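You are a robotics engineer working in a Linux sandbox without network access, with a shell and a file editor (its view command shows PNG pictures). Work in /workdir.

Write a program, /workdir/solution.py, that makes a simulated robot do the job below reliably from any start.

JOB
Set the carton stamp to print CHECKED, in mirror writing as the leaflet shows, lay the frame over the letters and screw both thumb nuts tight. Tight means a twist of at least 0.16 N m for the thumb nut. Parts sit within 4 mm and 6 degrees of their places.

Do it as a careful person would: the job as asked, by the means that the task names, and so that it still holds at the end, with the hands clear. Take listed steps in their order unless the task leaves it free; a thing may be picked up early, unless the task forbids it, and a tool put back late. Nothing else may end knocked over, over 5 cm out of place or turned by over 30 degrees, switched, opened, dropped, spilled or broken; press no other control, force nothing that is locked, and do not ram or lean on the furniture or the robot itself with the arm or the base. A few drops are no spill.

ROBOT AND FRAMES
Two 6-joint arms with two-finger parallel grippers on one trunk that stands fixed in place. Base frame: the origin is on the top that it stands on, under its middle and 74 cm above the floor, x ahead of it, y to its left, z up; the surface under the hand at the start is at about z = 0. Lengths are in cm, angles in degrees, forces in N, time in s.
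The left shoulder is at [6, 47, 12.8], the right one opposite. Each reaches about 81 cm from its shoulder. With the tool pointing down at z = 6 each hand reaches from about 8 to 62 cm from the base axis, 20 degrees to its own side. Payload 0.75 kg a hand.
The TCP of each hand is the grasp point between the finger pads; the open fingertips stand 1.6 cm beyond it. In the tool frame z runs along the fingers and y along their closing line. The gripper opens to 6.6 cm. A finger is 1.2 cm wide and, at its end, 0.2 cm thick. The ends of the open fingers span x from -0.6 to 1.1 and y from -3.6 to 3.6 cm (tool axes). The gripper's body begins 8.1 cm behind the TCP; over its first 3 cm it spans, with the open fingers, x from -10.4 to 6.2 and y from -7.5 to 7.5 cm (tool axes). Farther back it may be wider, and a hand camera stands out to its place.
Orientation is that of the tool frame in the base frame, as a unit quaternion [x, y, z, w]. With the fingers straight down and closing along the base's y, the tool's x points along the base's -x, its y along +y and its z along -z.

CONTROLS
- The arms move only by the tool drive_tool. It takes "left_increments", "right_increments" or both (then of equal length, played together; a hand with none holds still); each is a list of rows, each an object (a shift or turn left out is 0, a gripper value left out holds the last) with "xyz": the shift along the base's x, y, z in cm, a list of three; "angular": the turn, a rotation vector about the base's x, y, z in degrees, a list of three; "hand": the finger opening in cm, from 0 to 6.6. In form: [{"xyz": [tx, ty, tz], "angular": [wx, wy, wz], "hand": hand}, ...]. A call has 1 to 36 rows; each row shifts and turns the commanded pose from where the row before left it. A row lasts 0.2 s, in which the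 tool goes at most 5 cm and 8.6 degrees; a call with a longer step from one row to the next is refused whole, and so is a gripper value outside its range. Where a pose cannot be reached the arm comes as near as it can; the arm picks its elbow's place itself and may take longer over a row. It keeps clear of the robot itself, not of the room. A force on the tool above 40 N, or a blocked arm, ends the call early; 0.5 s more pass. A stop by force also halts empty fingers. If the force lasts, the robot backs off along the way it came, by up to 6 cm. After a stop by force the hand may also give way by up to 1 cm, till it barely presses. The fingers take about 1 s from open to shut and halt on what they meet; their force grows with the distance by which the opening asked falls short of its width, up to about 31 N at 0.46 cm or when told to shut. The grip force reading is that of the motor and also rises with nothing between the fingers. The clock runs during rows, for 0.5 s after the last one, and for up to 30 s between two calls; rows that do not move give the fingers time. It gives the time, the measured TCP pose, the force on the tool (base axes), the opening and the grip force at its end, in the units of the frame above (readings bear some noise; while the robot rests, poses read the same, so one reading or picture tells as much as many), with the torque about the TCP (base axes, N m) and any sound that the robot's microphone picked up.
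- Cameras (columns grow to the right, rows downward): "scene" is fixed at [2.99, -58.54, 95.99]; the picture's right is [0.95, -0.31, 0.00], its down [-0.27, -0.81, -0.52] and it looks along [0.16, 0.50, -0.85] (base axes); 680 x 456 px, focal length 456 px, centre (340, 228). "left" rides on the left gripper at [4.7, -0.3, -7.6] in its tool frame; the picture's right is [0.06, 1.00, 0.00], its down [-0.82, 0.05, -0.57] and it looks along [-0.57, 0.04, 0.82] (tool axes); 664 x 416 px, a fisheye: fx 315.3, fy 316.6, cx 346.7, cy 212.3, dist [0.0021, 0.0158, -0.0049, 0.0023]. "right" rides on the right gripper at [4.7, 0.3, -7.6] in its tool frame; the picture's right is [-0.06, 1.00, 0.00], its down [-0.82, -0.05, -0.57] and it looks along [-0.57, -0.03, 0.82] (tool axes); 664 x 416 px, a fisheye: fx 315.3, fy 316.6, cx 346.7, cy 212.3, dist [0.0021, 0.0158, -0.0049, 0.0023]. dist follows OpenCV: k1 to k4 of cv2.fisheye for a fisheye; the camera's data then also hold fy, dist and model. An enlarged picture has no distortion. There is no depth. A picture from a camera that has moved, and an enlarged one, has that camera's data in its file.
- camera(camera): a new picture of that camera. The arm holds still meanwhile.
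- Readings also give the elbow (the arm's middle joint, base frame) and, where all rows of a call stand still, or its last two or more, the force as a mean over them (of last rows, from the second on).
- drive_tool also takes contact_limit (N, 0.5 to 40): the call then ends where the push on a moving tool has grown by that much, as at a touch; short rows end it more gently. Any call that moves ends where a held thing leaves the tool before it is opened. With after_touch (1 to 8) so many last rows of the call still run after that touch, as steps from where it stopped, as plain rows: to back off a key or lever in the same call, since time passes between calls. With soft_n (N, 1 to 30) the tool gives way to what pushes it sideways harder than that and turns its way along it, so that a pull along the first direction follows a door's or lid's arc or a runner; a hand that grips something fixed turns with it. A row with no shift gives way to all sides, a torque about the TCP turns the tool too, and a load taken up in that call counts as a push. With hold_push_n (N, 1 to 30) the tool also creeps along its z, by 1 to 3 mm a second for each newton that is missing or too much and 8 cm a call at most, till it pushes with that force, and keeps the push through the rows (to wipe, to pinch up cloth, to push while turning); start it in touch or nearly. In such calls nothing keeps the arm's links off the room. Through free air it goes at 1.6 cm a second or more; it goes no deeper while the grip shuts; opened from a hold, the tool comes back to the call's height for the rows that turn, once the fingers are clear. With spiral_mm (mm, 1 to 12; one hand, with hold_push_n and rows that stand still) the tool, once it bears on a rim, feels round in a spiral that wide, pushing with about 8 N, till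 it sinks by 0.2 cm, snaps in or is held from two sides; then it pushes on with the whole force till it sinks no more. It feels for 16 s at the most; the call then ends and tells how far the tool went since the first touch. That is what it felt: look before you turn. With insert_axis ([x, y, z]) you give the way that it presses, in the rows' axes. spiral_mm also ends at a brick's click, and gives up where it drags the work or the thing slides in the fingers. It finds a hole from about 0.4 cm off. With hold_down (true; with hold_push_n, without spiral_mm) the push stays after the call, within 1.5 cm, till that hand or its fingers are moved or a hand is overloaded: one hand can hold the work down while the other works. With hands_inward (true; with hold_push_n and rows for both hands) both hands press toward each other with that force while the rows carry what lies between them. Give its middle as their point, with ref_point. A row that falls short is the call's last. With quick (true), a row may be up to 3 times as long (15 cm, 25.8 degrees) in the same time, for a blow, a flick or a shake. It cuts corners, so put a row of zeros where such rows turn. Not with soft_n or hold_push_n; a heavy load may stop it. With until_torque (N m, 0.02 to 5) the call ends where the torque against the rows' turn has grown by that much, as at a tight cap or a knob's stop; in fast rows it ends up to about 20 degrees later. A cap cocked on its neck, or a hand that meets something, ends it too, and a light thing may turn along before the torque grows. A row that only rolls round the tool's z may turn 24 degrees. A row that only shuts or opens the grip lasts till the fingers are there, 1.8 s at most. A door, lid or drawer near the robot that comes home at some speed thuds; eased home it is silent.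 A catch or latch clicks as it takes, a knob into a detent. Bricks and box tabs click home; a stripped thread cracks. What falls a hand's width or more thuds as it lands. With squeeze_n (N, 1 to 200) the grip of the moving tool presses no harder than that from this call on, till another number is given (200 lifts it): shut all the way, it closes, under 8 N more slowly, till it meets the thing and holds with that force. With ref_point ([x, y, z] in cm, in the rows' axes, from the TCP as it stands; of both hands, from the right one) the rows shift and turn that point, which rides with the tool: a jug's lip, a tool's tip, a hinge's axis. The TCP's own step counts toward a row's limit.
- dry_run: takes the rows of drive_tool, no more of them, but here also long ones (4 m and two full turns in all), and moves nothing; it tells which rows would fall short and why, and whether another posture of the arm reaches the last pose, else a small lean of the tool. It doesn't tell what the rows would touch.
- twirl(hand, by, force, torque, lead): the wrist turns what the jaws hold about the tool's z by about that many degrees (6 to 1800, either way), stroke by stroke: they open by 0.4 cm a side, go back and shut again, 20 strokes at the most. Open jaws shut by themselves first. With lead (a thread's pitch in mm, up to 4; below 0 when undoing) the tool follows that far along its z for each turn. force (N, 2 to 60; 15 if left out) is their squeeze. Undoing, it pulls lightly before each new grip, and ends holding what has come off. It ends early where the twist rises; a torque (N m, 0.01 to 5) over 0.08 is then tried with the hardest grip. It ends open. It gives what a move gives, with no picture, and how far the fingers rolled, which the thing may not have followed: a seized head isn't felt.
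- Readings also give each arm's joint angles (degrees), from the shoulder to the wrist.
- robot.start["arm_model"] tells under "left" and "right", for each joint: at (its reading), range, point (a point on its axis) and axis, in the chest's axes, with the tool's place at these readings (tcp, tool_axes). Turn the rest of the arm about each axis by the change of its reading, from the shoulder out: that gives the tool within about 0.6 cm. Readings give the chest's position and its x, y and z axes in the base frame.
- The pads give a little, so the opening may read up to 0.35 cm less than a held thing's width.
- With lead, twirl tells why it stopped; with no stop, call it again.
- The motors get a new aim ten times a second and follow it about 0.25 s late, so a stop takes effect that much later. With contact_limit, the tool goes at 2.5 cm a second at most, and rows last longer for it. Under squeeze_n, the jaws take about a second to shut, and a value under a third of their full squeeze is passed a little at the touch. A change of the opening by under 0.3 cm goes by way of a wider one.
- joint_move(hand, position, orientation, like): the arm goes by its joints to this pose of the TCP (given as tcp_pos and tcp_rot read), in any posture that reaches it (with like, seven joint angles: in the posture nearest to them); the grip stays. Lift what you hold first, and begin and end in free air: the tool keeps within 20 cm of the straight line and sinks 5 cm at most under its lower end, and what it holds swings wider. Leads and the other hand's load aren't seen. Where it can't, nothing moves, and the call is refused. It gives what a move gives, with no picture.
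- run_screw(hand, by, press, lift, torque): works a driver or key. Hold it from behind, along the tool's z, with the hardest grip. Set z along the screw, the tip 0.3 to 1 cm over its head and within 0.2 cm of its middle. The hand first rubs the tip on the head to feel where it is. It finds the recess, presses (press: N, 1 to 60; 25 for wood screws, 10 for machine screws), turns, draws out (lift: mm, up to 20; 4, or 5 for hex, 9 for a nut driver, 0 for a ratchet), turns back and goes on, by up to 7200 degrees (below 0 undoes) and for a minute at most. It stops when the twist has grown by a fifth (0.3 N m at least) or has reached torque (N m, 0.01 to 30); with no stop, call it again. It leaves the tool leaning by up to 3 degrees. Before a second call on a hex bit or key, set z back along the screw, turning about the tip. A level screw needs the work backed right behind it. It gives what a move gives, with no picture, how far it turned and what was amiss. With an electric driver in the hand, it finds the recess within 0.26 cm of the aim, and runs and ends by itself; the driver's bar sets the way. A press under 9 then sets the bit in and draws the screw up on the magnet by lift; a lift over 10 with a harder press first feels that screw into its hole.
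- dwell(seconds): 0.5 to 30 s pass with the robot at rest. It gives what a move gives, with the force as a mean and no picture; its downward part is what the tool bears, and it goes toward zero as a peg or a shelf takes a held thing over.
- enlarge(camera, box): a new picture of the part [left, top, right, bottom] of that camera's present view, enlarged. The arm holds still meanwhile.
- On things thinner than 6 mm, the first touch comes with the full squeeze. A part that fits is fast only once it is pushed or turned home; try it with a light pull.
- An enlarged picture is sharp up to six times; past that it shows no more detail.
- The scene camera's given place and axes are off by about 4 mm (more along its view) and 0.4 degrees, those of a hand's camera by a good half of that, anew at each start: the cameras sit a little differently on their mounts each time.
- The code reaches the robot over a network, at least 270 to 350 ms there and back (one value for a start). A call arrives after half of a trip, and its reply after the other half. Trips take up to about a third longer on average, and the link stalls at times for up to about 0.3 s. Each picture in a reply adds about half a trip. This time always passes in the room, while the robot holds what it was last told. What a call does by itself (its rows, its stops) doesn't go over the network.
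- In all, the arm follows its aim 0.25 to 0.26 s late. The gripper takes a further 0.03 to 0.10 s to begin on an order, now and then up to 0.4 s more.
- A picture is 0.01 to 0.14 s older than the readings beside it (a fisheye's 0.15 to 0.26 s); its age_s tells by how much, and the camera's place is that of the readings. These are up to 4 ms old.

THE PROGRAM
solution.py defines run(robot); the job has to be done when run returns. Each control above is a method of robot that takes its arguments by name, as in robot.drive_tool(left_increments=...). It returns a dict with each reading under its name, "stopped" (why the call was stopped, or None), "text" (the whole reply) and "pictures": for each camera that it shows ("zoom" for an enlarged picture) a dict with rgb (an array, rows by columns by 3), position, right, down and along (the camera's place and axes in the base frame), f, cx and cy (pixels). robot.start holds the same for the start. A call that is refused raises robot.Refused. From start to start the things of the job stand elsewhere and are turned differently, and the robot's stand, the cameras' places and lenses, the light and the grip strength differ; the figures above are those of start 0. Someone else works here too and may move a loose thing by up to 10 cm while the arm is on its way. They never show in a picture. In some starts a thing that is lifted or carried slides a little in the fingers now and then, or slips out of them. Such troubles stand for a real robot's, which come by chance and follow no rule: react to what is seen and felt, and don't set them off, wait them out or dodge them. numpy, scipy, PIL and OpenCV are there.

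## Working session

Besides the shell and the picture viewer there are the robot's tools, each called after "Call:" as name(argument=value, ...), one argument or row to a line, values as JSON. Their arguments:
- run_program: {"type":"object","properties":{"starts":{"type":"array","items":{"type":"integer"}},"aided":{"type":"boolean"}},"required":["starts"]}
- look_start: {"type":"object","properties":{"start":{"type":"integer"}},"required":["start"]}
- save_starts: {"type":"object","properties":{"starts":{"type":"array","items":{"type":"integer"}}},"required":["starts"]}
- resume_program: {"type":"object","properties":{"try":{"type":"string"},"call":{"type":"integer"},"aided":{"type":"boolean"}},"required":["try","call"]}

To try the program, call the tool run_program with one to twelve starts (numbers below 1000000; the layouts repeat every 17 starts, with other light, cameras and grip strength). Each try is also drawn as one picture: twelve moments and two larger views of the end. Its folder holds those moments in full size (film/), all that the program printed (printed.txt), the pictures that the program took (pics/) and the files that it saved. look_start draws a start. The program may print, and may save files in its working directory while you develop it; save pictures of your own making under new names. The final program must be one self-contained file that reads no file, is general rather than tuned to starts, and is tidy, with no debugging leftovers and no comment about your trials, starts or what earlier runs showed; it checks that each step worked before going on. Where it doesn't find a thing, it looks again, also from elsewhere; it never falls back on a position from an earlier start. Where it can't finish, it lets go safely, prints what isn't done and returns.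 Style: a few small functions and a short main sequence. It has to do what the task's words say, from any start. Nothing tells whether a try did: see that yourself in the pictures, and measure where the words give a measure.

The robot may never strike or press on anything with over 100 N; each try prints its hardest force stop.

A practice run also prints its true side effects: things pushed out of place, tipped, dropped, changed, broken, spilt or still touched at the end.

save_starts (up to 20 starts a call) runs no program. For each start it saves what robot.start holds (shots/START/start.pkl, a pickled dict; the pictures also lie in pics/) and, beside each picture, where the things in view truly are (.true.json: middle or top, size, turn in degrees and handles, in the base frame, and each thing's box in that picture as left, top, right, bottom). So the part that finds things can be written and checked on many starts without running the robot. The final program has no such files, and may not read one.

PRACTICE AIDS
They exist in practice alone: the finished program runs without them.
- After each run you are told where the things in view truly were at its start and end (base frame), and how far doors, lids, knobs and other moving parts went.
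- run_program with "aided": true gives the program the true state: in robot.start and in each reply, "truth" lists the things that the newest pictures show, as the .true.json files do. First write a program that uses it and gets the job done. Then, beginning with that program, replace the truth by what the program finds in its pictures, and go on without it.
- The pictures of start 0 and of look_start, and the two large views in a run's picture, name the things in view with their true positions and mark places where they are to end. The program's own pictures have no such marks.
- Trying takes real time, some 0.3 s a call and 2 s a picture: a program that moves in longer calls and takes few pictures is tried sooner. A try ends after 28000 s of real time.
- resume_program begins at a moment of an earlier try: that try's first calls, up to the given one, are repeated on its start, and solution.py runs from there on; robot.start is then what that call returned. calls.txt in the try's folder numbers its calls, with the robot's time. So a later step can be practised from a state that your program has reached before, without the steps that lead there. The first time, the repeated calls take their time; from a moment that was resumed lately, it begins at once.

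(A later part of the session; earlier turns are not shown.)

Call:
run_program(
  starts=[83,84,85,86,87,88,89,90,91,92],
)

```text
start 83: the program ran to its end; ended at 1478 s after 921 calls; force stops 0; side effects: none; picture: runs/031_start83/film.png
truly, at the start (base frame, cm): letter d block middle [43.4, 17.0, 1.3], turned -136.0 degrees; letter e block middle [23.3, 20.4, 1.7], turned 4.0 degrees; letter k block middle [34.0, -0.6, 1.3], turned 7.0 degrees; letter c block middle [24.4, 13.2, 1.7], turned 53.0 degrees; letter e block middle [19.5, 33.3, 1.3], turned 85.0 degrees; letter h block middle [9.7, -12.9, 1.3], turned -117.0 degrees; letter c block middle [16.2, 4.5, 1.3], turned -42.0 degrees; type frame middle [31.7, -46.2, 1.6], turned -72.0 degrees; thumb nut middle [11.7, -21.0, 0.6], turned -39.0 degrees; thumb nut middle [35.8, -17.2, 0.6], turned -150.0 degrees; carton stamp middle [25.0, -15.0, 5.8], turned -90.0 degrees; letter a block middle [31.3, 6.7, 1.7], turned -92.0 degrees; type tray middle [28.0, 14.5, 0.5], turned -90.0 degrees; stamp leaflet middle [57.1, -11.2, 13.3], turned -83.0 degrees
truly, at the end (base frame, cm): letter d block middle [25.1, -9.4, 9.8], turned -90.0 degrees; letter e block middle [25.0, -16.5, 9.8], turned -90.0 degrees; letter k block middle [25.0, -13.0, 9.8], turned -90.0 degrees; letter c block middle [25.0, -20.4, 9.8], turned -90.0 degrees; letter e block middle [25.1, -11.2, 9.8], turned -90.0 degrees; letter h block middle [25.0, -18.4, 9.8], turned 90.0 degrees; letter c block middle [25.0, -14.8, 9.8], turned -90.0 degrees; type frame middle [25.1, -14.9, 9.3], turned 90.0 degrees; thumb nut middle [25.0, -24.9, 10.1], turned 35.0 degrees; thumb nut middle [25.0, -5.0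, 10.1], turned 88.0 degrees; frame rest middle [31.7, -46.2, 0.7], turned -72.0 degrees; carton stamp middle [25.0, -15.0, 5.8], turned -90.0 degrees; type tray middle [28.0, 14.5, 0.5], turned -90.0 degrees; letter a block middle [31.3, 6.7, 1.7], turned -92.0 degrees
At the H: the H is not where it was seen.
Done.
calls 921 pics 146 sim 1478 real 1772 cpu 50 troubles 1

start 84: the program ran to its end; ended at 1277 s after 836 calls; force stops 0; side effects: none; picture: runs/031_start84/film.png
truly, at the start (base frame, cm): letter d block middle [31.8, -3.5, 1.3], turned 91.0 degrees; letter e block middle [22.2, 23.5, 1.7], turned -24.0 degrees; letter k block middle [35.7, 27.6, 1.3], turned 70.0 degrees; letter c block middle [27.0, 29.2, 1.7], turned 0.0 degrees; letter e block middle [31.4, 1.5, 1.3], turned -59.0 degrees; letter h block middle [33.7, 7.7, 1.3], turned 158.0 degrees; letter c block middle [6.8, 14.2, 1.3], turned 139.0 degrees; type frame middle [25.7, -40.3, 1.6], turned -121.0 degrees; thumb nut middle [32.9, -23.8, 0.6], turned 64.0 degrees; thumb nut middle [14.0, -26.5, 0.6], turned 81.0 degrees; carton stamp middle [20.0, -10.0, 5.8], turned -90.0 degrees; letter a block middle [26.3, 11.7, 1.7], turned -92.0 degrees; stamp leaflet middle [51.6, -9.7, 13.3], turned -76.0 degrees; type tray middle [23.0, 19.5, 0.5], turned -90.0 degrees; frame rest middle [25.7, -40.3, 0.7], turned -121.0 degrees
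truly, at the end (base frame, cm): letter d block middle [20.0, -4.6, 9.8], turned -90.0 degrees; letter e block middle [20.0, -6.4, 9.8], turned -90.0 degrees; letter k block middle [20.0, -8.1, 9.8], turned -90.0 degrees; letter c block middle [20.0, -15.4, 9.8], turned -90.0 degrees; letter e block middle [20.0, -11.7, 9.8], turned -90.0 degrees; letter h block middle [20.0, -13.5, 9.8], turned 90.0 degrees; letter c block middle [20.0, -10.0, 9.8], turned -90.0 degrees; type frame middle [19.9, -10.0, 9.3], turned -90.0 degrees; thumb nut middle [20.0, -20.0, 10.1], turned -125.0 degrees; thumb nut middle [20.0, -0.1, 10.1], turned 40.0 degrees; frame rest middle [25.7, -40.3, 0.7], turned -121.0 degrees; type tray middle [23.0, 19.7, 0.5], turned -90.0 degrees; carton stamp middle [20.0, -10.0, 5.8], turned -90.0 degrees; letter a block middle [26.3, 11.9, 1.7], turned -92.0 degrees
Done.
calls 836 pics 128 sim 1277 real 1558 cpu 43 troubles 0

start 85: the program ran to its end; ended at 1480 s after 944 calls; force stops 0; side effects: none; picture: runs/031_start85/film.png
truly, at the start (base frame, cm): letter d block middle [9.0, -1.6, 1.3], turned 136.0 degrees; letter e block middle [32.2, 29.2, 1.7], turned 8.0 degrees; letter k block middle [17.6, 30.2, 1.3], turned 49.0 degrees; letter c block middle [20.9, 7.5, 1.3], turned -122.0 degrees; letter e block middle [55.9, 12.6, 1.3], turned -31.0 degrees; letter h block middle [40.9, 2.5, 1.3], turned 78.0 degrees; letter c block middle [31.7, 19.2, 1.7], turned 32.0 degrees; type frame middle [37.8, -36.4, 1.6], turned -108.0 degrees; thumb nut middle [41.3, -18.3, 0.6], turned 40.0 degrees; thumb nut middle [21.7, -45.3, 0.6], turned 53.0 degrees; carton stamp middle [30.0, -10.0, 5.8], turned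 -90.0 degrees; type tray middle [34.7, 20.8, 0.5], turned -89.0 degrees; letter a block middle [38.1, 13.0, 1.7], turned -91.0 degrees; stamp leaflet middle [58.4, -15.5, 13.3], turned -87.0 degrees; frame rest middle [37.8, -36.4, 0.7], turned -108.0 degrees
truly, at the end (base frame, cm): letter d block middle [30.1, -4.5, 9.8], turned -91.0 degrees; letter e block middle [30.1, -6.3, 9.8], turned -90.0 degrees; letter k block middle [30.0, -8.1, 9.8], turned -90.0 degrees; letter c block middle [30.0, -9.9, 9.8], turned -90.0 degrees; letter e block middle [30.0, -11.7, 9.8], turned -90.0 degrees; letter h block middle [30.0, -13.5, 9.8], turned -90.0 degrees; letter c block middle [30.0, -15.4, 9.8], turned -90.0 degrees; type frame middle [30.0, -10.0, 9.3], turned -90.0 degrees; thumb nut middle [30.0, -0.1, 10.1], turned -159.0 degrees; thumb nut middle [30.0, -19.9, 10.1], turned -21.0 degrees; frame rest middle [37.8, -36.4, 0.7], turned -108.0 degrees; type tray middle [34.7, 20.8, 0.5], turned -89.0 degrees; carton stamp middle [30.0, -10.0, 5.8], turned -90.0 degrees; letter a block middle [38.1, 13.0, 1.7], turned -91.0 degrees
At the C: the C is not where it was seen.
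Done.
calls 944 pics 141 sim 1480 real 1748 cpu 56 troubles 1

start 86: the program ran to its end; ended at 1272 s after 839 calls; force stops 0; side effects: none; picture: runs/031_start86/film.png
truly, at the start (base frame, cm): letter d block middle [13.5, -7.6, 1.3], turned -77.0 degrees; letter e block middle [51.5, 11.7, 1.3], turned -37.0 degrees; letter k block middle [42.4, 6.6, 1.3], turned -109.0 degrees; letter c block middle [6.2, -7.3, 1.3], turned -138.0 degrees; letter e block middle [36.3, -1.7, 1.3], turned 17.0 degrees; letter h block middle [35.7, -19.7, 1.3], turned 55.0 degrees; letter c block middle [25.8, 34.2, 1.3], turned 74.0 degrees; type frame middle [27.3, -49.3, 1.6], turned -66.0 degrees; thumb nut middle [13.3, -25.9, 0.6], turned 8.0 degrees; thumb nut middle [38.6, -25.3, 0.6], turned 28.0 degrees; carton stamp middle [25.0, -15.0, 5.8], turned -90.0 degrees; letter a block middle [31.3, 6.7, 1.7], turned -92.0 degrees; type tray middle [28.0, 14.5, 0.5], turned -90.0 degrees; stamp leaflet middle [57.9, -13.8, 13.3], turned -91.0 degrees
truly, at the end (base frame, cm): letter d block middle [25.0, -9.5, 9.8], turned -90.0 degrees; letter e block middle [25.0, -16.7, 9.8], turned -90.0 degrees; letter k block middle [25.0, -13.1, 9.8], turned -90.0 degrees; letter c block middle [25.0, -14.9, 9.8], turned -90.0 degrees; letter e block middle [25.0, -11.3, 9.8], turned -90.0 degrees; letter h block middle [25.0, -18.5, 9.8], turned -90.0 degrees; letter c block middle [25.0, -20.6, 9.8], turned -90.0 degrees; type frame middle [25.0, -14.9, 9.3], turned 90.0 degrees; thumb nut middle [25.0, -5.1, 10.1], turned -138.0 degrees; thumb nut middle [25.0, -24.9, 10.1], turned 50.0 degrees; frame rest middle [27.3, -49.3, 0.7], turned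 -66.0 degrees; carton stamp middle [25.0, -15.0, 5.8], turned -90.0 degrees; type tray middle [28.0, 14.5, 0.5], turned -90.0 degrees; letter a block middle [31.3, 6.7, 1.7], turned -92.0 degrees
Done.
calls 839 pics 131 sim 1272 real 1615 cpu 43 troubles 0

start 87: the program ran to its end; ended at 1468 s after 936 calls; force stops 0; side effects: none; picture: runs/031_start87/film.png
truly, at the start (base frame, cm): letter d block middle [11.4, 27.9, 1.3], turned -92.0 degrees; letter e block middle [36.8, 24.8, 1.7], turned 25.0 degrees; letter k block middle [40.6, -0.3, 1.3], turned 70.0 degrees; letter c block middle [45.5, 27.6, 1.3], turned 174.0 degrees; letter e block middle [15.7, -2.1, 1.3], turned -72.0 degrees; letter h block middle [22.5, 16.8, 1.3], turned 12.0 degrees; letter c block middle [37.1, 16.1, 1.7], turned 95.0 degrees; type frame middle [40.9, -39.4, 1.6], turned -72.0 degrees; thumb nut middle [10.9, -18.3, 0.6], turned 169.0 degrees; thumb nut middle [38.6, -5.7, 0.6], turned -78.0 degrees; carton stamp middle [30.0, -10.0, 5.8], turned -90.0 degrees; type tray middle [33.6, 19.1, 0.5], turned -91.0 degrees; letter a block middle [36.8, 11.2, 1.7], turned -93.0 degrees; stamp leaflet middle [62.5, -8.3, 13.3], turned -99.0 degrees; frame rest middle [40.9, -39.4, 0.7], turned -72.0 degrees
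truly, at the end (base frame, cm): letter d block middle [30.0, -4.5, 9.8], turned -90.0 degrees; letter e block middle [30.0, -11.7, 9.8], turned -90.0 degrees; letter k block middle [30.0, -8.1, 9.8], turned -90.0 degrees; letter c block middle [30.0, -15.6, 9.8], turned -90.0 degrees; letter e block middle [30.0, -6.3, 9.8], turned -90.0 degrees; letter h block middle [30.0, -13.5, 9.8], turned 90.0 degrees; letter c block middle [30.0, -9.9, 9.8], turned -90.0 degrees; type frame middle [30.1, -9.9, 9.3], turned 90.0 degrees; thumb nut middle [30.0, -19.9, 10.1], turned -55.0 degrees; thumb nut middle [30.0, -0.1, 10.1], turned -165.0 degrees; frame rest middle [40.9, -39.4, 0.7], turned -72.0 degrees; type tray middle [33.6, 19.1, 0.5], turned -91.0 degrees; carton stamp middle [30.0, -10.0, 5.8], turned -90.0 degrees; letter a block middle [36.8, 11.2, 1.7], turned -93.0 degrees
At the C: the C has slipped out of the fingers.
At the E: the E is not where it was seen.
Done.
calls 936 pics 146 sim 1468 real 1778 cpu 52 troubles 2

start 88: the program ran to its end; ended at 2650 s after 1681 calls; force stops 0; side effects: none; picture: runs/031_start88/film.png
truly, at the start (base frame, cm): letter d block middle [26.3, 26.1, 1.7], turned -53.0 degrees; letter e block middle [29.2, -7.0, 1.3], turned -131.0 degrees; letter k block middle [8.4, -1.4, 1.3], turned 6.0 degrees; letter e block middle [32.8, 11.0, 1.3], turned 65.0 degrees; letter h block middle [32.3, 2.3, 1.3], turned -162.0 degrees; letter c block middle [18.1, 39.4, 1.3], turned 39.0 degrees; type frame middle [24.0, -42.9, 1.6], turned -126.0 degrees; thumb nut middle [9.1, -32.5, 0.6], turned -34.0 degrees; thumb nut middle [-1.3, -31.6, 0.6], turned 91.0 degrees; letter a block middle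 [26.3, 11.7, 1.7], turned -92.0 degrees; type tray middle [23.0, 19.5, 0.5], turned -90.0 degrees; frame rest middle [24.0, -42.9, 0.7], turned -126.0 degrees; stamp leaflet middle [50.0, -1.9, 13.3], turned -102.0 degrees; carton stamp middle [20.0, -10.0, 5.8], turned -90.0 degrees
truly, at the end (base frame, cm): letter d block middle [20.0, -4.5, 9.8], turned -90.0 degrees; letter e block middle [20.0, -11.6, 9.8], turned -90.0 degrees; letter k block middle [20.0, -8.1, 9.8], turned -90.0 degrees; letter c block middle [20.0, -9.9, 9.8], turned -90.0 degrees; letter e block middle [20.0, -6.3, 9.8], turned -90.0 degrees; letter h block middle [20.0, -13.5, 9.8], turned -90.0 degrees; letter c block middle [20.0, -15.6, 9.8], turned -90.0 degrees; type frame middle [19.9, -10.1, 9.3], turned -90.0 degrees; thumb nut middle [20.0, -20.0, 10.1], turned 111.0 degrees; thumb nut middle [-1.3, -31.6, 0.6], turned 91.0 degrees; frame rest middle [23.8, -43.0, 0.7], turned -125.0 degrees; type tray middle [23.0, 19.5, 0.5], turned -90.0 degrees; carton stamp middle [20.0, -10.0, 5.8], turned -90.0 degrees; letter a block middle [26.3, 11.7, 1.7], turned -92.0 degrees
At the frame: the frame has turned too far in the fingers.
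At the nut: no nut is to be seen within reach.
At the nut: no nut is to be seen within reach.
At the nut: no nut is to be seen within reach.
At the nut: no nut is to be seen within reach.
At the nut: no nut is to be seen within reach.
At the nut: no nut is to be seen within reach.
At the nut: no nut is to be seen within reach.
At the nut: no nut is to be seen within reach.
At the nut: no nut is to be seen within reach.
At the nut: no nut is to be seen within reach.
At the nut: no nut is to be seen within reach.
At the nut: no nut is to be seen within reach.
At the nut: no nut is to be seen within reach.
At the nut: no nut is to be seen within reach.
At the nut: no nut is to be seen within reach.
At the nut: no nut is to be seen within reach.
Not done: nut
calls 1681 pics 536 sim 2650 real 3171 cpu 158 troubles 17

start 89: the program ran to its end; ended at 1389 s after 876 calls; force stops 0; side effects: none; picture: runs/031_start89/film.png
truly, at the start (base frame, cm): letter d block middle [-0.4, 16.5, 1.3], turned 162.0 degrees; letter e block middle [10.6, 8.6, 1.3], turned 58.0 degrees; letter k block middle [19.2, 27.8, 1.7], turned 31.0 degrees; letter c block middle [30.1, 16.2, 1.3], turned -130.0 degrees; letter e block middle [35.7, 23.0, 1.3], turned 41.0 degrees; letter h block middle [28.8, 5.3, 1.3], turned 51.0 degrees; letter c block middle [36.0, 14.8, 1.3], turned -54.0 degrees; type frame middle [29.5, -26.1, 1.6], turned -64.0 degrees; thumb nut middle [17.0, -37.0, 0.6], turned 178.0 degrees; thumb nut middle [3.0, -20.6, 0.6], turned -154.0 degrees; carton stamp middle [20.0, 0.0, 5.8], turned -90.0 degrees; letter a block middle [24.0, 25.6, 1.7], turned -99.0 degrees; type tray middle [21.7, 33.7, 0.5], turned -97.0 degrees; stamp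 leaflet middle [52.6, 0.5, 13.3], turned -90.0 degrees; frame rest middle [29.5, -26.1, 0.7], turned -64.0 degrees
truly, at the end (base frame, cm): letter d block middle [20.0, 5.6, 9.8], turned -90.0 degrees; letter e block middle [19.9, -1.6, 9.8], turned -90.0 degrees; letter k block middle [20.0, 2.0, 9.8], turned -90.0 degrees; letter c block middle [19.9, -5.4, 9.8], turned -90.0 degrees; letter e block middle [20.0, 3.8, 9.8], turned -90.0 degrees; letter h block middle [19.9, -3.4, 9.8], turned -90.0 degrees; letter c block middle [20.0, 0.2, 9.8], turned -90.0 degrees; type frame middle [20.0, 0.0, 9.3], turned -90.0 degrees; thumb nut middle [20.0, 10.0, 10.1], turned 4.0 degrees; thumb nut middle [20.0, -9.9, 10.1], turned 168.0 degrees; type tray middle [21.7, 33.7, 0.5], turned -97.0 degrees; letter a block middle [24.0, 25.6, 1.7], turned -99.0 degrees; frame rest middle [29.5, -26.1, 0.7], turned -64.0 degrees
At the E: the E is not where it was seen.
Done.
calls 876 pics 138 sim 1389 real 1618 cpu 49 troubles 1

start 90: the program ran to its end; ended at 1453 s after 936 calls; force stops 0; side effects: none; picture: runs/031_start90/film.png
truly, at the start (base frame, cm): letter d block middle [8.8, -6.5, 1.3], turned -143.0 degrees; letter e block middle [51.8, 24.4, 1.3], turned -136.0 degrees; letter k block middle [7.7, 6.3, 1.3], turned 17.0 degrees; letter c block middle [18.9, -10.7, 1.6], turned -100.0 degrees; letter e block middle [41.0, 5.0, 1.3], turned -165.0 degrees; letter h block middle [26.8, 17.5, 1.7], turned 137.0 degrees; letter c block middle [37.5, 35.2, 1.3], turned 95.0 degrees; type frame middle [32.8, -40.1, 1.6], turned -116.0 degrees; thumb nut middle [30.2, -25.6, 0.6], turned -92.0 degrees; thumb nut middle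 [12.7, -20.4, 0.6], turned -35.0 degrees; carton stamp middle [25.0, -10.0, 5.8], turned -90.0 degrees; letter a block middle [30.3, 10.1, 1.7], turned -91.0 degrees; type tray middle [26.8, 17.8, 0.5], turned -89.0 degrees; stamp leaflet middle [51.9, -22.6, 13.3], turned -91.0 degrees; frame rest middle [32.8, -40.1, 0.7], turned -116.0 degrees
truly, at the end (base frame, cm): letter d block middle [25.0, -4.5, 9.8], turned -90.0 degrees; letter e block middle [25.0, -6.3, 9.8], turned -90.0 degrees; letter k block middle [25.0, -8.1, 9.8], turned -90.0 degrees; letter c block middle [25.0, -9.9, 9.8], turned -90.0 degrees; letter e block middle [25.0, -11.6, 9.8], turned -90.0 degrees; letter h block middle [25.0, -13.5, 9.8], turned -90.0 degrees; letter c block middle [25.0, -15.5, 9.8], turned -90.0 degrees; type frame middle [24.9, -10.0, 9.3], turned -90.0 degrees; thumb nut middle [25.0, -0.1, 10.1], turned 120.0 degrees; thumb nut middle [25.0, -19.9, 10.1], turned -60.0 degrees; frame rest middle [32.8, -40.1, 0.7], turned -116.0 degrees; type tray middle [26.8, 17.8, 0.5], turned -89.0 degrees; carton stamp middle [25.0, -10.0, 5.8], turned -90.0 degrees; stamp leaflet middle [51.9, -22.6, 13.3], turned -91.0 degrees; letter a block middle [30.3, 10.1, 1.7], turned -91.0 degrees
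At the H: the H does not lie in the fingers as it should.
At the H: the H has slipped out of the fingers.
Done.
calls 936 pics 141 sim 1452 real 1687 cpu 45 troubles 1

start 91: the program ran to its end; ended at 1424 s after 848 calls; force stops 0; side effects: none; picture: runs/031_start91/film.png
truly, at the start (base frame, cm): letter d block middle [17.5, 2.6, 1.3], turned -86.0 degrees; letter e block middle [44.9, -6.1, 1.3], turned -93.0 degrees; letter k block middle [30.6, 28.2, 1.7], turned -77.0 degrees; letter c block middle [49.0, 9.2, 1.3], turned -53.0 degrees; letter e block middle [39.1, -6.2, 1.3], turned -49.0 degrees; letter h block middle [22.2, 22.8, 1.3], turned 118.0 degrees; letter c block middle [41.3, -16.5, 1.3], turned -25.0 degrees; type frame middle [39.4, -46.7, 1.6], turned -127.0 degrees; thumb nut middle [20.7, -18.5, 0.6], turned 72.0 degrees; thumb nut middle [39.4, -23.4, 0.6], turned -89.0 degrees; carton stamp middle [30.0, -15.0, 5.8], turned -90.0 degrees; letter a block middle [35.3, 10.2, 1.7], turned -91.0 degrees; type tray middle [31.8, 18.0, 0.5], turned -89.0 degrees; stamp leaflet middle [61.3, -16.8, 13.3], turned -95.0 degrees; frame rest middle [39.4, -46.7, 0.7], turned -127.0 degrees
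truly, at the end (base frame, cm): letter d block middle [29.9, -9.5, 9.8], turned -90.0 degrees; letter e block middle [30.0, -11.3, 9.8], turned -90.0 degrees; letter k block middle [29.9, -13.1, 9.8], turned -90.0 degrees; letter c block middle [30.0, -20.6, 9.8], turned -90.0 degrees; letter e block middle [30.0, -16.6, 9.8], turned -90.0 degrees; letter h block middle [30.0, -18.5, 9.8], turned -90.0 degrees; letter c block middle [30.0, -14.9, 9.8], turned -90.0 degrees; type frame middle [30.0, -15.0, 9.3], turned 90.0 degrees; thumb nut middle [30.0, -25.0, 10.1], turned -117.0 degrees; thumb nut middle [30.0, -5.1, 10.1], turned 40.0 degrees; frame rest middle [39.4, -46.7, 0.7], turned -127.0 degrees; carton stamp middle [30.0, -15.0, 5.8], turned -90.0 degrees; type tray middle [31.8, 18.2, 0.5], turned -89.0 degrees; letter a block middle [35.3, 10.5, 1.7], turned -91.0 degrees
Done.
calls 848 pics 140 sim 1424 real 1664 cpu 96 troubles 0

start 92: the program ran to its end; ended at 1387 s after 881 calls; force stops 0; side effects: none; picture: runs/031_start92/film.png
truly, at the start (base frame, cm): letter d block middle [8.6, -2.3, 1.3], turned -134.0 degrees; letter e block middle [34.4, -11.9, 1.3], turned 66.0 degrees; letter k block middle [29.1, 32.7, 1.3], turned -107.0 degrees; letter c block middle [7.8, 7.0, 1.3], turned -32.0 degrees; letter e block middle [14.5, 6.6, 1.3], turned -65.0 degrees; letter h block middle [33.4, -2.6, 1.3], turned 147.0 degrees; letter c block middle [42.5, 5.8, 1.3], turned 136.0 degrees; type frame middle [27.6, -42.9, 1.6], turned -88.0 degrees; thumb nut middle [15.0, -11.2, 0.6], turned -118.0 degrees; thumb nut middle [18.2, -41.1, 0.6], turned -63.0 degrees; carton stamp middle [25.0, -15.0, 5.8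], turned -90.0 degrees; type tray middle [28.0, 14.5, 0.5], turned -90.0 degrees; letter a block middle [31.3, 6.7, 1.7], turned -92.0 degrees; stamp leaflet middle [56.3, -21.1, 13.3], turned -92.0 degrees; frame rest middle [27.6, -42.9, 0.7], turned -88.0 degrees
truly, at the end (base frame, cm): letter d block middle [25.0, -9.5, 9.8], turned -90.0 degrees; letter e block middle [25.0, -16.6, 9.8], turned -90.0 degrees; letter k block middle [25.0, -13.1, 9.8], turned -90.0 degrees; letter c block middle [25.0, -14.9, 9.8], turned -90.0 degrees; letter e block middle [25.0, -11.3, 9.8], turned -90.0 degrees; letter h block middle [25.0, -18.5, 9.8], turned 90.0 degrees; letter c block middle [25.0, -20.6, 9.8], turned -90.0 degrees; type frame middle [24.9, -15.1, 9.3], turned -90.0 degrees; thumb nut middle [25.0, -25.0, 10.1], turned -87.0 degrees; thumb nut middle [25.0, -5.1, 10.1], turned -172.0 degrees; frame rest middle [27.6, -42.9, 0.7], turned -88.0 degrees; carton stamp middle [25.0, -15.0, 5.8], turned -90.0 degrees; type tray middle [28.0, 14.5, 0.5], turned -90.0 degrees; stamp leaflet middle [56.3, -21.1, 13.3], turned -92.0 degrees
Done.
calls 881 pics 139 sim 1387 real 1668 cpu 44 troubles 0
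```

```bash
cd /workdir; ls; ls runs | tail -12; ls runs/031_start88; wc -l src/*.py; cat src/e_scene.py
```

```text
a1.py
a2.py
blk0.pkl
blockfit.pkl
build.py
calls.py
crop.py
dev.py
drop.py
e.py
e1.txt
e2.txt
ed.py
err10.pkl
err13.pkl
ex1.py
ex2.py
ex3.py
ex4.py
ex5.py
ex6.py
ex7.py
exlib.py
g1.py
g2.py
g3.py
g4.py
g5.py
g6.py
g7.py
geo.py
ins.py
kin.py
lib.py
mem.txt
mont.py
nuts.py
nutstat.py
o1.txt
o2.txt
pics
prof
replay.py
rl.py
runs
shots
slides.py
slips.py
slips2.py
solution.py
src
src_016
src_018
src_020
src_024
src_026
src_027
src_027pre
src_030
src_031
stampfit.pkl
start0
starts.py
sv.py
sv.sh
t1.py
t10.py
t11.py
t12.py
t13.py
t14.py
t15.py
t16.py
t17.py
t18.py
t19.py
t2.py
t20.py
t21.py
t22.py
t23.py
t24.py
t25.py
t26.py
t27.py
t28.py
t29.py
t3.py
t30.py
t31.py
t32.py
t33.py
t34.py
t35.py
t36.py
t37.py
t38.py
t39.py
t4.py
t40.py
t41.py
t42.py
t43.py
t5.py
t6.py
t7.py
t8.py
t9.py
tr.sh
traced.txt
truth.py
tt.sh
unused.py
v
viz.py
vw.py
x1.py
x2.py
x3.py
x4.py
030_start81
030_start82
031_start83
031_start84
031_start85
031_start86
031_start87
031_start88
031_start89
031_start90
031_start91
031_start92
calls.txt
film
film.png
log.pkl
pics
printed.txt
solution.py
trace.txt
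   98 src/a_geometry.py
  153 src/b_shapes.py
  150 src/c_view.py
  287 src/d_arm.py
  317 src/e_scene.py
  137 src/f_plan.py
  318 src/g_job.py
 1460 total
# ------------------------------------------------------------------ finding the things

UPRIGHT, OVERTURNED = (0, 0, 0), pose(turn=(180, 0, 0))
LYING = ((0, 90, 0), (0, -90, 0), (102, 0, 0), (-102, 0, 0), (180, 0, 0))
SIDES = {"left": 1, "right": -1}
# Places (x, y on the arm's own side, heading) from which a hand surveys the table, and others for a second look.
STATIONS = ([(22, 6, 0), (37, 9, 0), (45, 24, 0), (30, 24, 0), (15, 22, 0), (1, 22, 0)],
            [(8, 6, 60), (28, 4, 90), (40, 14, 120), (44, 36, 0), (27, 38, 0), (9, 26, 150)])
# What gives things away: their shapes (none: upright letters), a colour, its least share, the height and the areas
# of its patches, how far the things usually lie above their floor, and the least share of a fit that counts.
Clue = collections.namedtuple("Clue", "shapes colour level height areas lift least")
CLUES = (Clue([FRAME], BLUE, 0.5, 1.9, (25, 260), 0.8, 0.7), Clue([], BLUE, 0.12, 2.7, (0.3, 5), 0, 0.72),
         Clue([NUT], GOLD, 0.4, 0.8, (2, 14), 0, 0.66), Clue(LETTERS, WHITE, 0.6, 1.8, (2, 25), 0, 0.66),
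         Clue(LETTERS, BLUE, 0.12, 1.5, (0.15, 5), 0, 0.66))


def resting(shape, at, turn, yaw):
    """The shape's pose when it rests on the point at, turned over by turn and then about the vertical."""
    T = pose(turn=(0, 0, yaw)) @ pose(turn=turn)
    return pose(at - UP * (shape.points @ T[2, :3]).min()) @ T


def plan_view(view, colour, middle, steps):
    """A level square of points about middle, and the share of the colour at each."""
    points = np.stack(np.broadcast_arrays(steps, steps[:, None], 0), -1) + middle
    return points, view.read(points, np.full(len(steps), colour))


def blobs(view, colour, level, height, areas):
    """Middles of the patches of this colour, taken to lie at that height, with an area (cm2) in the given range."""
    steps = np.arange(-0.9, 0.9, 0.006) * (view.eye[2] - height)
    points, shares = plan_view(view, colour, np.r_[view.eye[:2], height], steps)
    mask = cv2.morphologyEx(np.uint8(shares > level), cv2.MORPH_CLOSE, np.ones((3, 3)))
    _, _, stats, middles = cv2.connectedComponentsWithStats(mask)
    return [points[int(row + 0.5), int(column + 0.5)] for size, (column, row) in zip(stats[1:, 4], middles[1:])
            if areas[0] < size * (steps[1] - steps[0]) ** 2 < areas[1]]


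@functools.cache
def template(block, yaw):
    points = np.stack(np.broadcast_arrays(np.arange(-16, 17) / 10, np.arange(-16, 17)[:, None] / 10, 1.3), -1)
    return cv2.GaussianBlur(np.float32(block.colour_at(apply(pose(turn=(0, 0, -yaw)), points)) == BLUE), (0, 0), 0.7)


def read_letter(view, top):
    """The upright block whose letter best matches the picture about the point top; its share is how well it does."""
    points, blue = plan_view(view, BLUE, top, np.arange(-26, 27) / 10)
    tries = []
    for block, yaw in itertools.product(LETTERS, range(0, 360, 6)):
        matches = cv2.matchTemplate(np.nan_to_num(blue), template(block, yaw), cv2.TM_CCOEFF_NORMED)
        _, match, _, (column, row) = cv2.minMaxLoc(matches)
        tries.append((match, block, pose(points[row + 16, column + 16] - block.half * UP, (0, 0, yaw))))
    match, block, T = max(tries, key=lambda t: t[0])
    found = fit(view, block, T, T, spread(1, 1, 0.5, 3, 3, 8), 0.3)
    return found._replace(share=match * (found.blue > 0.45))


def attitudes(shape):
    """The ways in which the shape usually lies and all other ways, as turns, and the headings to try with each."""
    if shape is FRAME:
        return [UPRIGHT], grid(range(-60, 61, 30), range(-60, 61, 15), [0]), range(0, 180, 5)
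    if shape is NUT:
        return [UPRIGHT], grid((22, 45, 67, 90), [0], [0]), range(0, 360, 20)
    return LYING, [(*turn, 0) for tilt in range(25, 160, 26) for turn in ring(tilt, corners=10)], range(0, 360, 15)


def recognise(view, at, shape, floor, plausible):
    """The best plausible fit of the shape, lying in any way at the height floor, on the line of sight through at."""
    (*stages, yaws), reach, best = attitudes(shape), 5.0 if shape is FRAME else 1.5, NO_FIT
    for turns, tilt, handicap in zip(stages, (3, 15), (0, 0.08)):
        poses = [resting(shape, floor * UP, turn, yaw) for turn in turns for yaw in yaws]
        for T in poses:
            T[:3, 3] = view.eye + (at - view.eye) * (T[2, 3] - view.eye[2]) / (at[2] - view.eye[2])
        facing = [T for T in poses if shape is not FRAME or abs(T[:3, 2] @ unit(at - view.eye)) > 0.3]
        ranked = search([view], shape, facing, reach, reach / 7)
        for T in [T for score, T in ranked[:4 + len(poses) // 40] if score > 0.2]:
            found = fit(view, shape, T, T, spread(1, 1, 0.7, tilt, tilt, 12), min(0.3 * reach, 1))
            if found.share - handicap > best.share and found.pose[2, 3] < STAMP_TOP + 4.5 and plausible(found):
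                best = found._replace(share=found.share - handicap)
        if best.share > 0.8:
            break
    return best._replace(share=best.share - 0.012 * (shape in LETTERS) * max(0, norm(at - view.eye) - 37))


def refit(view, shape, T):
    """Fit a shape that was last seen in the pose T."""
    reach, circular = 2.0 if shape is FRAME else 1.4, shape is NUT and abs(T[2, 2]) > 0.9
    _, start = search([view], shape, yawed(T, [0] if circular else range(-12, 13, 3)), reach, reach / 10)[0]
    return fit(view, shape, start, start, spread(1, 1, 0.7, 4, 4, 1 if circular else 8), 0.4)


def upright(T):
    return T[2, 2] > 0.9


def oriented(view, T):
    """A nut's pose with its axis the right way round; its hole is countersunk on the underside."""
    facing = T[:3, 2] @ unit(view.eye - T[:3, 3])
    middles = grid(*[np.arange(-4, 5) / 100] * 2, [np.copysign(0.6, facing)])[:, None]
    circles = [[(*point, 0) for point in ring(radius, corners=48)] for radius in (0.39, 0.43, 0.47, 0.51)]
    shades = np.array([view.read(apply(T, middles + circle), np.full(len(middles), CREASE)) for circle in circles])
    rim, plain = np.median(np.nan_to_num(abs(shades[::2] - shades[1::2])), axis=2).max(1)
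    return T @ OVERTURNED if abs(facing) > 0.3 and (rim > plain + 0.035) == (facing > 0) else T


class Scene:
    """What is known of the table: the stamp, the leaflet, the loose things and the things already in place."""

    def __init__(self, robot):
        self.robot, self.alignment = robot, Alignment()
        self.arms = [Arm(robot, side, self.alignment) for side in ("right", "left")]
        self.views, self.loose, self.placed, self.frame_rests = [], [], [], []
        self.leaflet, self.busy = None, self.arms[1]

    @property
    def stamp(self):
        return self.alignment.stamp

    @property
    def landmark(self):
        names = [thing.shape.name for thing in self.placed]
        return stamp_shape(sum(name in BLOCKS for name in names), FRAME.name in names)

    def use(self, arm):
        """Park the other arm before this one works."""
        if self.busy is not arm:
            self.busy.travel(pose((24, 42 * SIDES[self.busy.side], 26)) @ POINT_DOWN, settle=0)
        self.busy = arm
        return arm

    def tour(self, stations):
        views = []
        for arm in self.arms:
            arm.open(6.6)
            side, looks = SIDES[arm.side], []
            for x, y, yaw in stations:
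                self.use(arm).travel(pose((x, y * side, 31), (0, 0, -yaw * side)) @ POINT_DOWN, settle=0)
                looks.append(arm.look())
            if not self.views:
                arm.calibrate(looks)
            views += [HandView(arm, view.lens, view.reading) for view in looks]
        return views

    def survey(self, stations):
        views = self.tour(stations)
        self.views = (self.views + views)[-24:]
        if self.alignment.first_stamp is None:
            views = self.views
            if not self.find_stamp():
                return False
            self.find_leaflet()
        self.scan(views)
        return True

    def take_stock(self):
        """Survey the table, again and from elsewhere if need be; tells whether the stamp was found."""
        for stations in 2 * STATIONS:
            with contextlib.suppress(Trouble, self.robot.Refused):
                if self.survey(stations):
                    return True
        return False

    def find_stamp(self):
        """The stamp gives itself away by its wooden channel."""
        tries = [(*search([view], stamp_shape(), yawed(pose(at), range(-180, 0, 5)), 2, 0.4)[0], view)
                 for view in self.views for at in blobs(view, WOOD, 0.5, STAMP_TOP, (25, 80))]
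        for score, T, view in sorted(tries, key=lambda t: -t[0])[:3]:
            self.alignment.first_stamp = T
            if score > 0.3 and self.sight_stamp(view, 1.5):
                for other in sorted(self.views, key=lambda v: norm(v.eye - T[:3, 3])):
                    self.sight_stamp(other.refresh(), 3)
                return True
        self.alignment.first_stamp = None
        return False

    def sight_stamp(self, view, reach):
        """Bring the hand's place and the stamp's into agreement."""
        for thing in self.placed:
            if thing.shape is NUT:
                view.hide(apply(self.stamp, thing.hull(0.1)))
        sigmas = 0.02, 0.02, 0.02, 0.1, 0.1, 0.1
        return self.alignment.measure(view, self.landmark, self.stamp, sigmas, reach) is not None

    def find_leaflet(self):
        views = [view.refresh() for view in self.views if view.eye[0] > 20]
        poses = [resting(LEAFLET, np.array([x, y, 0]), (63, 0, 0), yaw)
                 for x, y, yaw in grid((48, 64), (-24, -8, 8), range(-118, -60, 7))]
        _, T = search(views, LEAFLET, poses, 8, 1.15)[0]
        _, self.leaflet = search(views, LEAFLET, yawed(T, range(-6, 7, 2)), 2, 0.5)[0]

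    def surroundings(self):
        """Boxes (pose, half sizes, rounding) for the leaflet and the robot's own feet."""
        leaflet = self.leaflet @ pose((0, 0, -2)), (21.3, 15, 2.3), 0
        pole = [(pose(), (0, 0, 1.5), 4.6), (pose((0, 0, 4), (0, -25, 0)), (0, 0, 60), 2.6)]
        return [leaflet, *pole] + [(pose(arm.shoulder * [1, 1, 0]), (0, 0, 12), 8) for arm in self.arms]

    def fixtures(self):
        """Boxes for all that stands fast: the surroundings and the stamp in its stand."""
        halves = (12.1, 3.6, 8.3), (11.5, 2.8, STAMP_TOP), (12.5, 4.3, 0.4), (14.8, 1.2, 0.8)
        stand = [(raised(self.stamp, -STAMP_TOP), half, 0) for half in halves]
        studs = [(self.stamp @ pose((x, 0, 0.5)), (0, 0, 0.7), 0.3) for x in (STUD, -STUD)]
        return self.surroundings() + stand + studs

    def things(self, but=None):
        """Boxes for the things; the frame's takes in its rest."""
        boxes = [(thing.pose, thing.shape.half + (0, 1.4 * (thing.shape is FRAME), 0), 0)
                 for thing in self.loose if thing is not but]
        return boxes + [(self.stamp @ thing.pose, thing.shape.half, 0) for thing in self.placed]

    def missing(self, shapes):
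        """Those of these shapes that the job needs more of than are known."""
        known = collections.Counter(thing.shape for thing in self.loose + self.placed)
        return [shape for shape in collections.Counter(PARTS) - known if shape in shapes]

    def plausible(self, found):
        """Whether a fit is well in view and has room beside all that is known."""
        at = found.pose[None, :3, 3]
        free = at[0, 2] > STAMP_TOP or at[0, 2] > -0.8 and clearance(at, self.fixtures()) > 0.9 * found.shape.half.min()
        return free and found.seen > 0.7 and clearance(at, self.things()) > 0.15

    def patches(self, views, clue, floor):
        """Patches on that floor that nothing known accounts for: of each, the nearest three sights (view, point)."""
        top, seeds = [(self.stamp, (12, 3.4, 3), 0)], []
        screens = self.surroundings() if FRAME in clue.shapes else self.fixtures() + top
        hulls = [thing.hull(0.4) for thing in self.loose]
        hulls += [apply(self.stamp, part) for part in STAMP_METAL if clue.colour == WHITE]
        hulls += [apply(self.stamp, thing.hull()) for thing in self.placed if thing.shape is not FRAME]
        for view in views:
            rest = HandView(view.arm, view.lens, view.reading)
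            for hull in hulls:
                rest.hide(hull)
            for at in blobs(rest, clue.colour, clue.level, floor + clue.height, clue.areas):
                in_sight = clearance(np.linspace(at, view.eye, 60), screens) > 0
                on_table = in_sight and -10 < at[0] < 66 and abs(at[1]) < 58
                if clearance(at[None], top) == 0 if floor else on_table:
                    seeds.append((view, at))
        seeds.sort(key=lambda seed: norm(seed[1] - seed[0].eye))
        while seeds:
            at, reach = seeds[0][1], np.sqrt(clue.areas[1]).clip(2.5, 7)
            group, seeds = ([seed for seed in seeds if (norm(seed[1] - at) < reach) == same] for same in (True, False))
            yield group[:3]

    def scan(self, views):
        """Add the loose things, on the table or on the stamp, that these pictures show and that are not yet known."""
        views = [view.refresh() for view in views]
        for clue, floor in itertools.product(CLUES, (0, STAMP_TOP)):
            for group in self.patches(views, clue, floor):
                best = NO_FIT
                for (view, at), shape in itertools.product(group, self.missing(clue.shapes) if clue.shapes else [None]):
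                    if best.share < 0.85:
                        found = (recognise(view, at, shape, floor + clue.lift, self.plausible) if shape
                                 else read_letter(view, at))
                        best = found if found.share > best.share and self.plausible(found) else best
                if best.share > clue.least:
                    self.loose.append(Thing(best.shape, best.pose))

    def identify(self, view, thing):
        """The best fit for a thing seen from close by; it may have toppled, or be another letter than was thought."""
        guesses, block = [thing], thing.shape in LETTERS
        if block and not thing.sure:
            read = read_letter(view, thing.at + UP * (1.35 if upright(thing.pose) else 2.7 - thing.at[2]))
            if read.share > 0.8:
                guesses = [read] if upright(thing.pose) else [read, thing]
        fits = [refit(view, guess.shape, guess.pose) for guess in guesses]
        fits = [found for found in fits if not (block and upright(found.pose) and found.blue < 0.7)]
        if not any(found.share > 0.75 or found.blue > 0.85 for found in fits):
            floor = apply(thing.pose, thing.shape.points)[:, 2].min()
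            fits += [recognise(view, thing.at, shape, floor, lambda found: found.seen > 0.7)
                     for shape in {thing.shape, *self.missing(LETTERS * block)}]
        return max(fits, key=lambda found: found.share, default=NO_FIT)

    def inspect(self, arm, thing):
        """Measure a loose thing from close by. If it isn't there as expected, take stock of what is."""
        view = arm.look(thing.hull(1.2 if upright(thing.pose) else 1.8))
        found = self.identify(view, thing)
        if found.share < 0.55:
            self.loose = [other for other in self.loose
                          if other is not thing and (other.sure or norm(other.at - thing.at) > 4)]
            self.scan([arm.look()])
            raise Trouble(f"the {thing.shape.name} is not where it was seen")
        T = oriented(view, found.pose) if found.shape is NUT else found.pose
        tilt, levelled = tipping(T[:3, 2], UP), None
        if norm(tilt) < 4:
            level = nudge(T, np.r_[0, 0, 0, tilt])
            levelled = self.alignment.measure(view, found.shape, level, (3, 3, 3, 0.3, 0.3, 30))
        thing.shape, thing.pose, thing.sure = found.shape, T if levelled is None else levelled, upright(T)

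    def look_around(self, at):
        """Look at this part of the table from two sides."""
        arm = self.use(min(self.arms, key=lambda arm: norm(at - arm.shoulder) - 15 * (arm is self.busy)))
        arm.open(6.6)
        out, views = (at - arm.shoulder) * [1, 1, 0], []
        lookout = arm.shoulder * [1, 1, 0] + unit(out) * np.clip(norm(out) - 3, 22, 48) + 25 * UP
        for turn in (-45, 45):
            tool = pose(lookout, (0, 0, heading(out) + turn)) @ POINT_DOWN
            if clearance(apply(tool, BODY), self.fixtures()) > 2:
                arm.travel(tool, settle=0)
                views.append(arm.look())
        self.scan(views)


def bare(views, at, unseen):
    """Whether each point of the table about at shows as wood in one of the views; hidden points count as unseen."""
    points = np.array([(*point, 0) for radius in (1, 2, 3) for point in ring(radius)]) + at
    wood = [np.nan_to_num(view.read(points[None], np.array([WOOD]))[0], nan=unseen) for view in views]
    return np.max(wood, axis=0).min() > 0.5


def clearance(points, boxes):
    """How far the points stay from the boxes."""
    least = np.inf
    for T, half, rounding in boxes:
        out = np.maximum(abs((points - T[:3, 3]) @ T[:3, :3]) - half, 0)
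        least = min(least, np.sqrt((out * out).sum(1).min()) - rounding)
    return least
```

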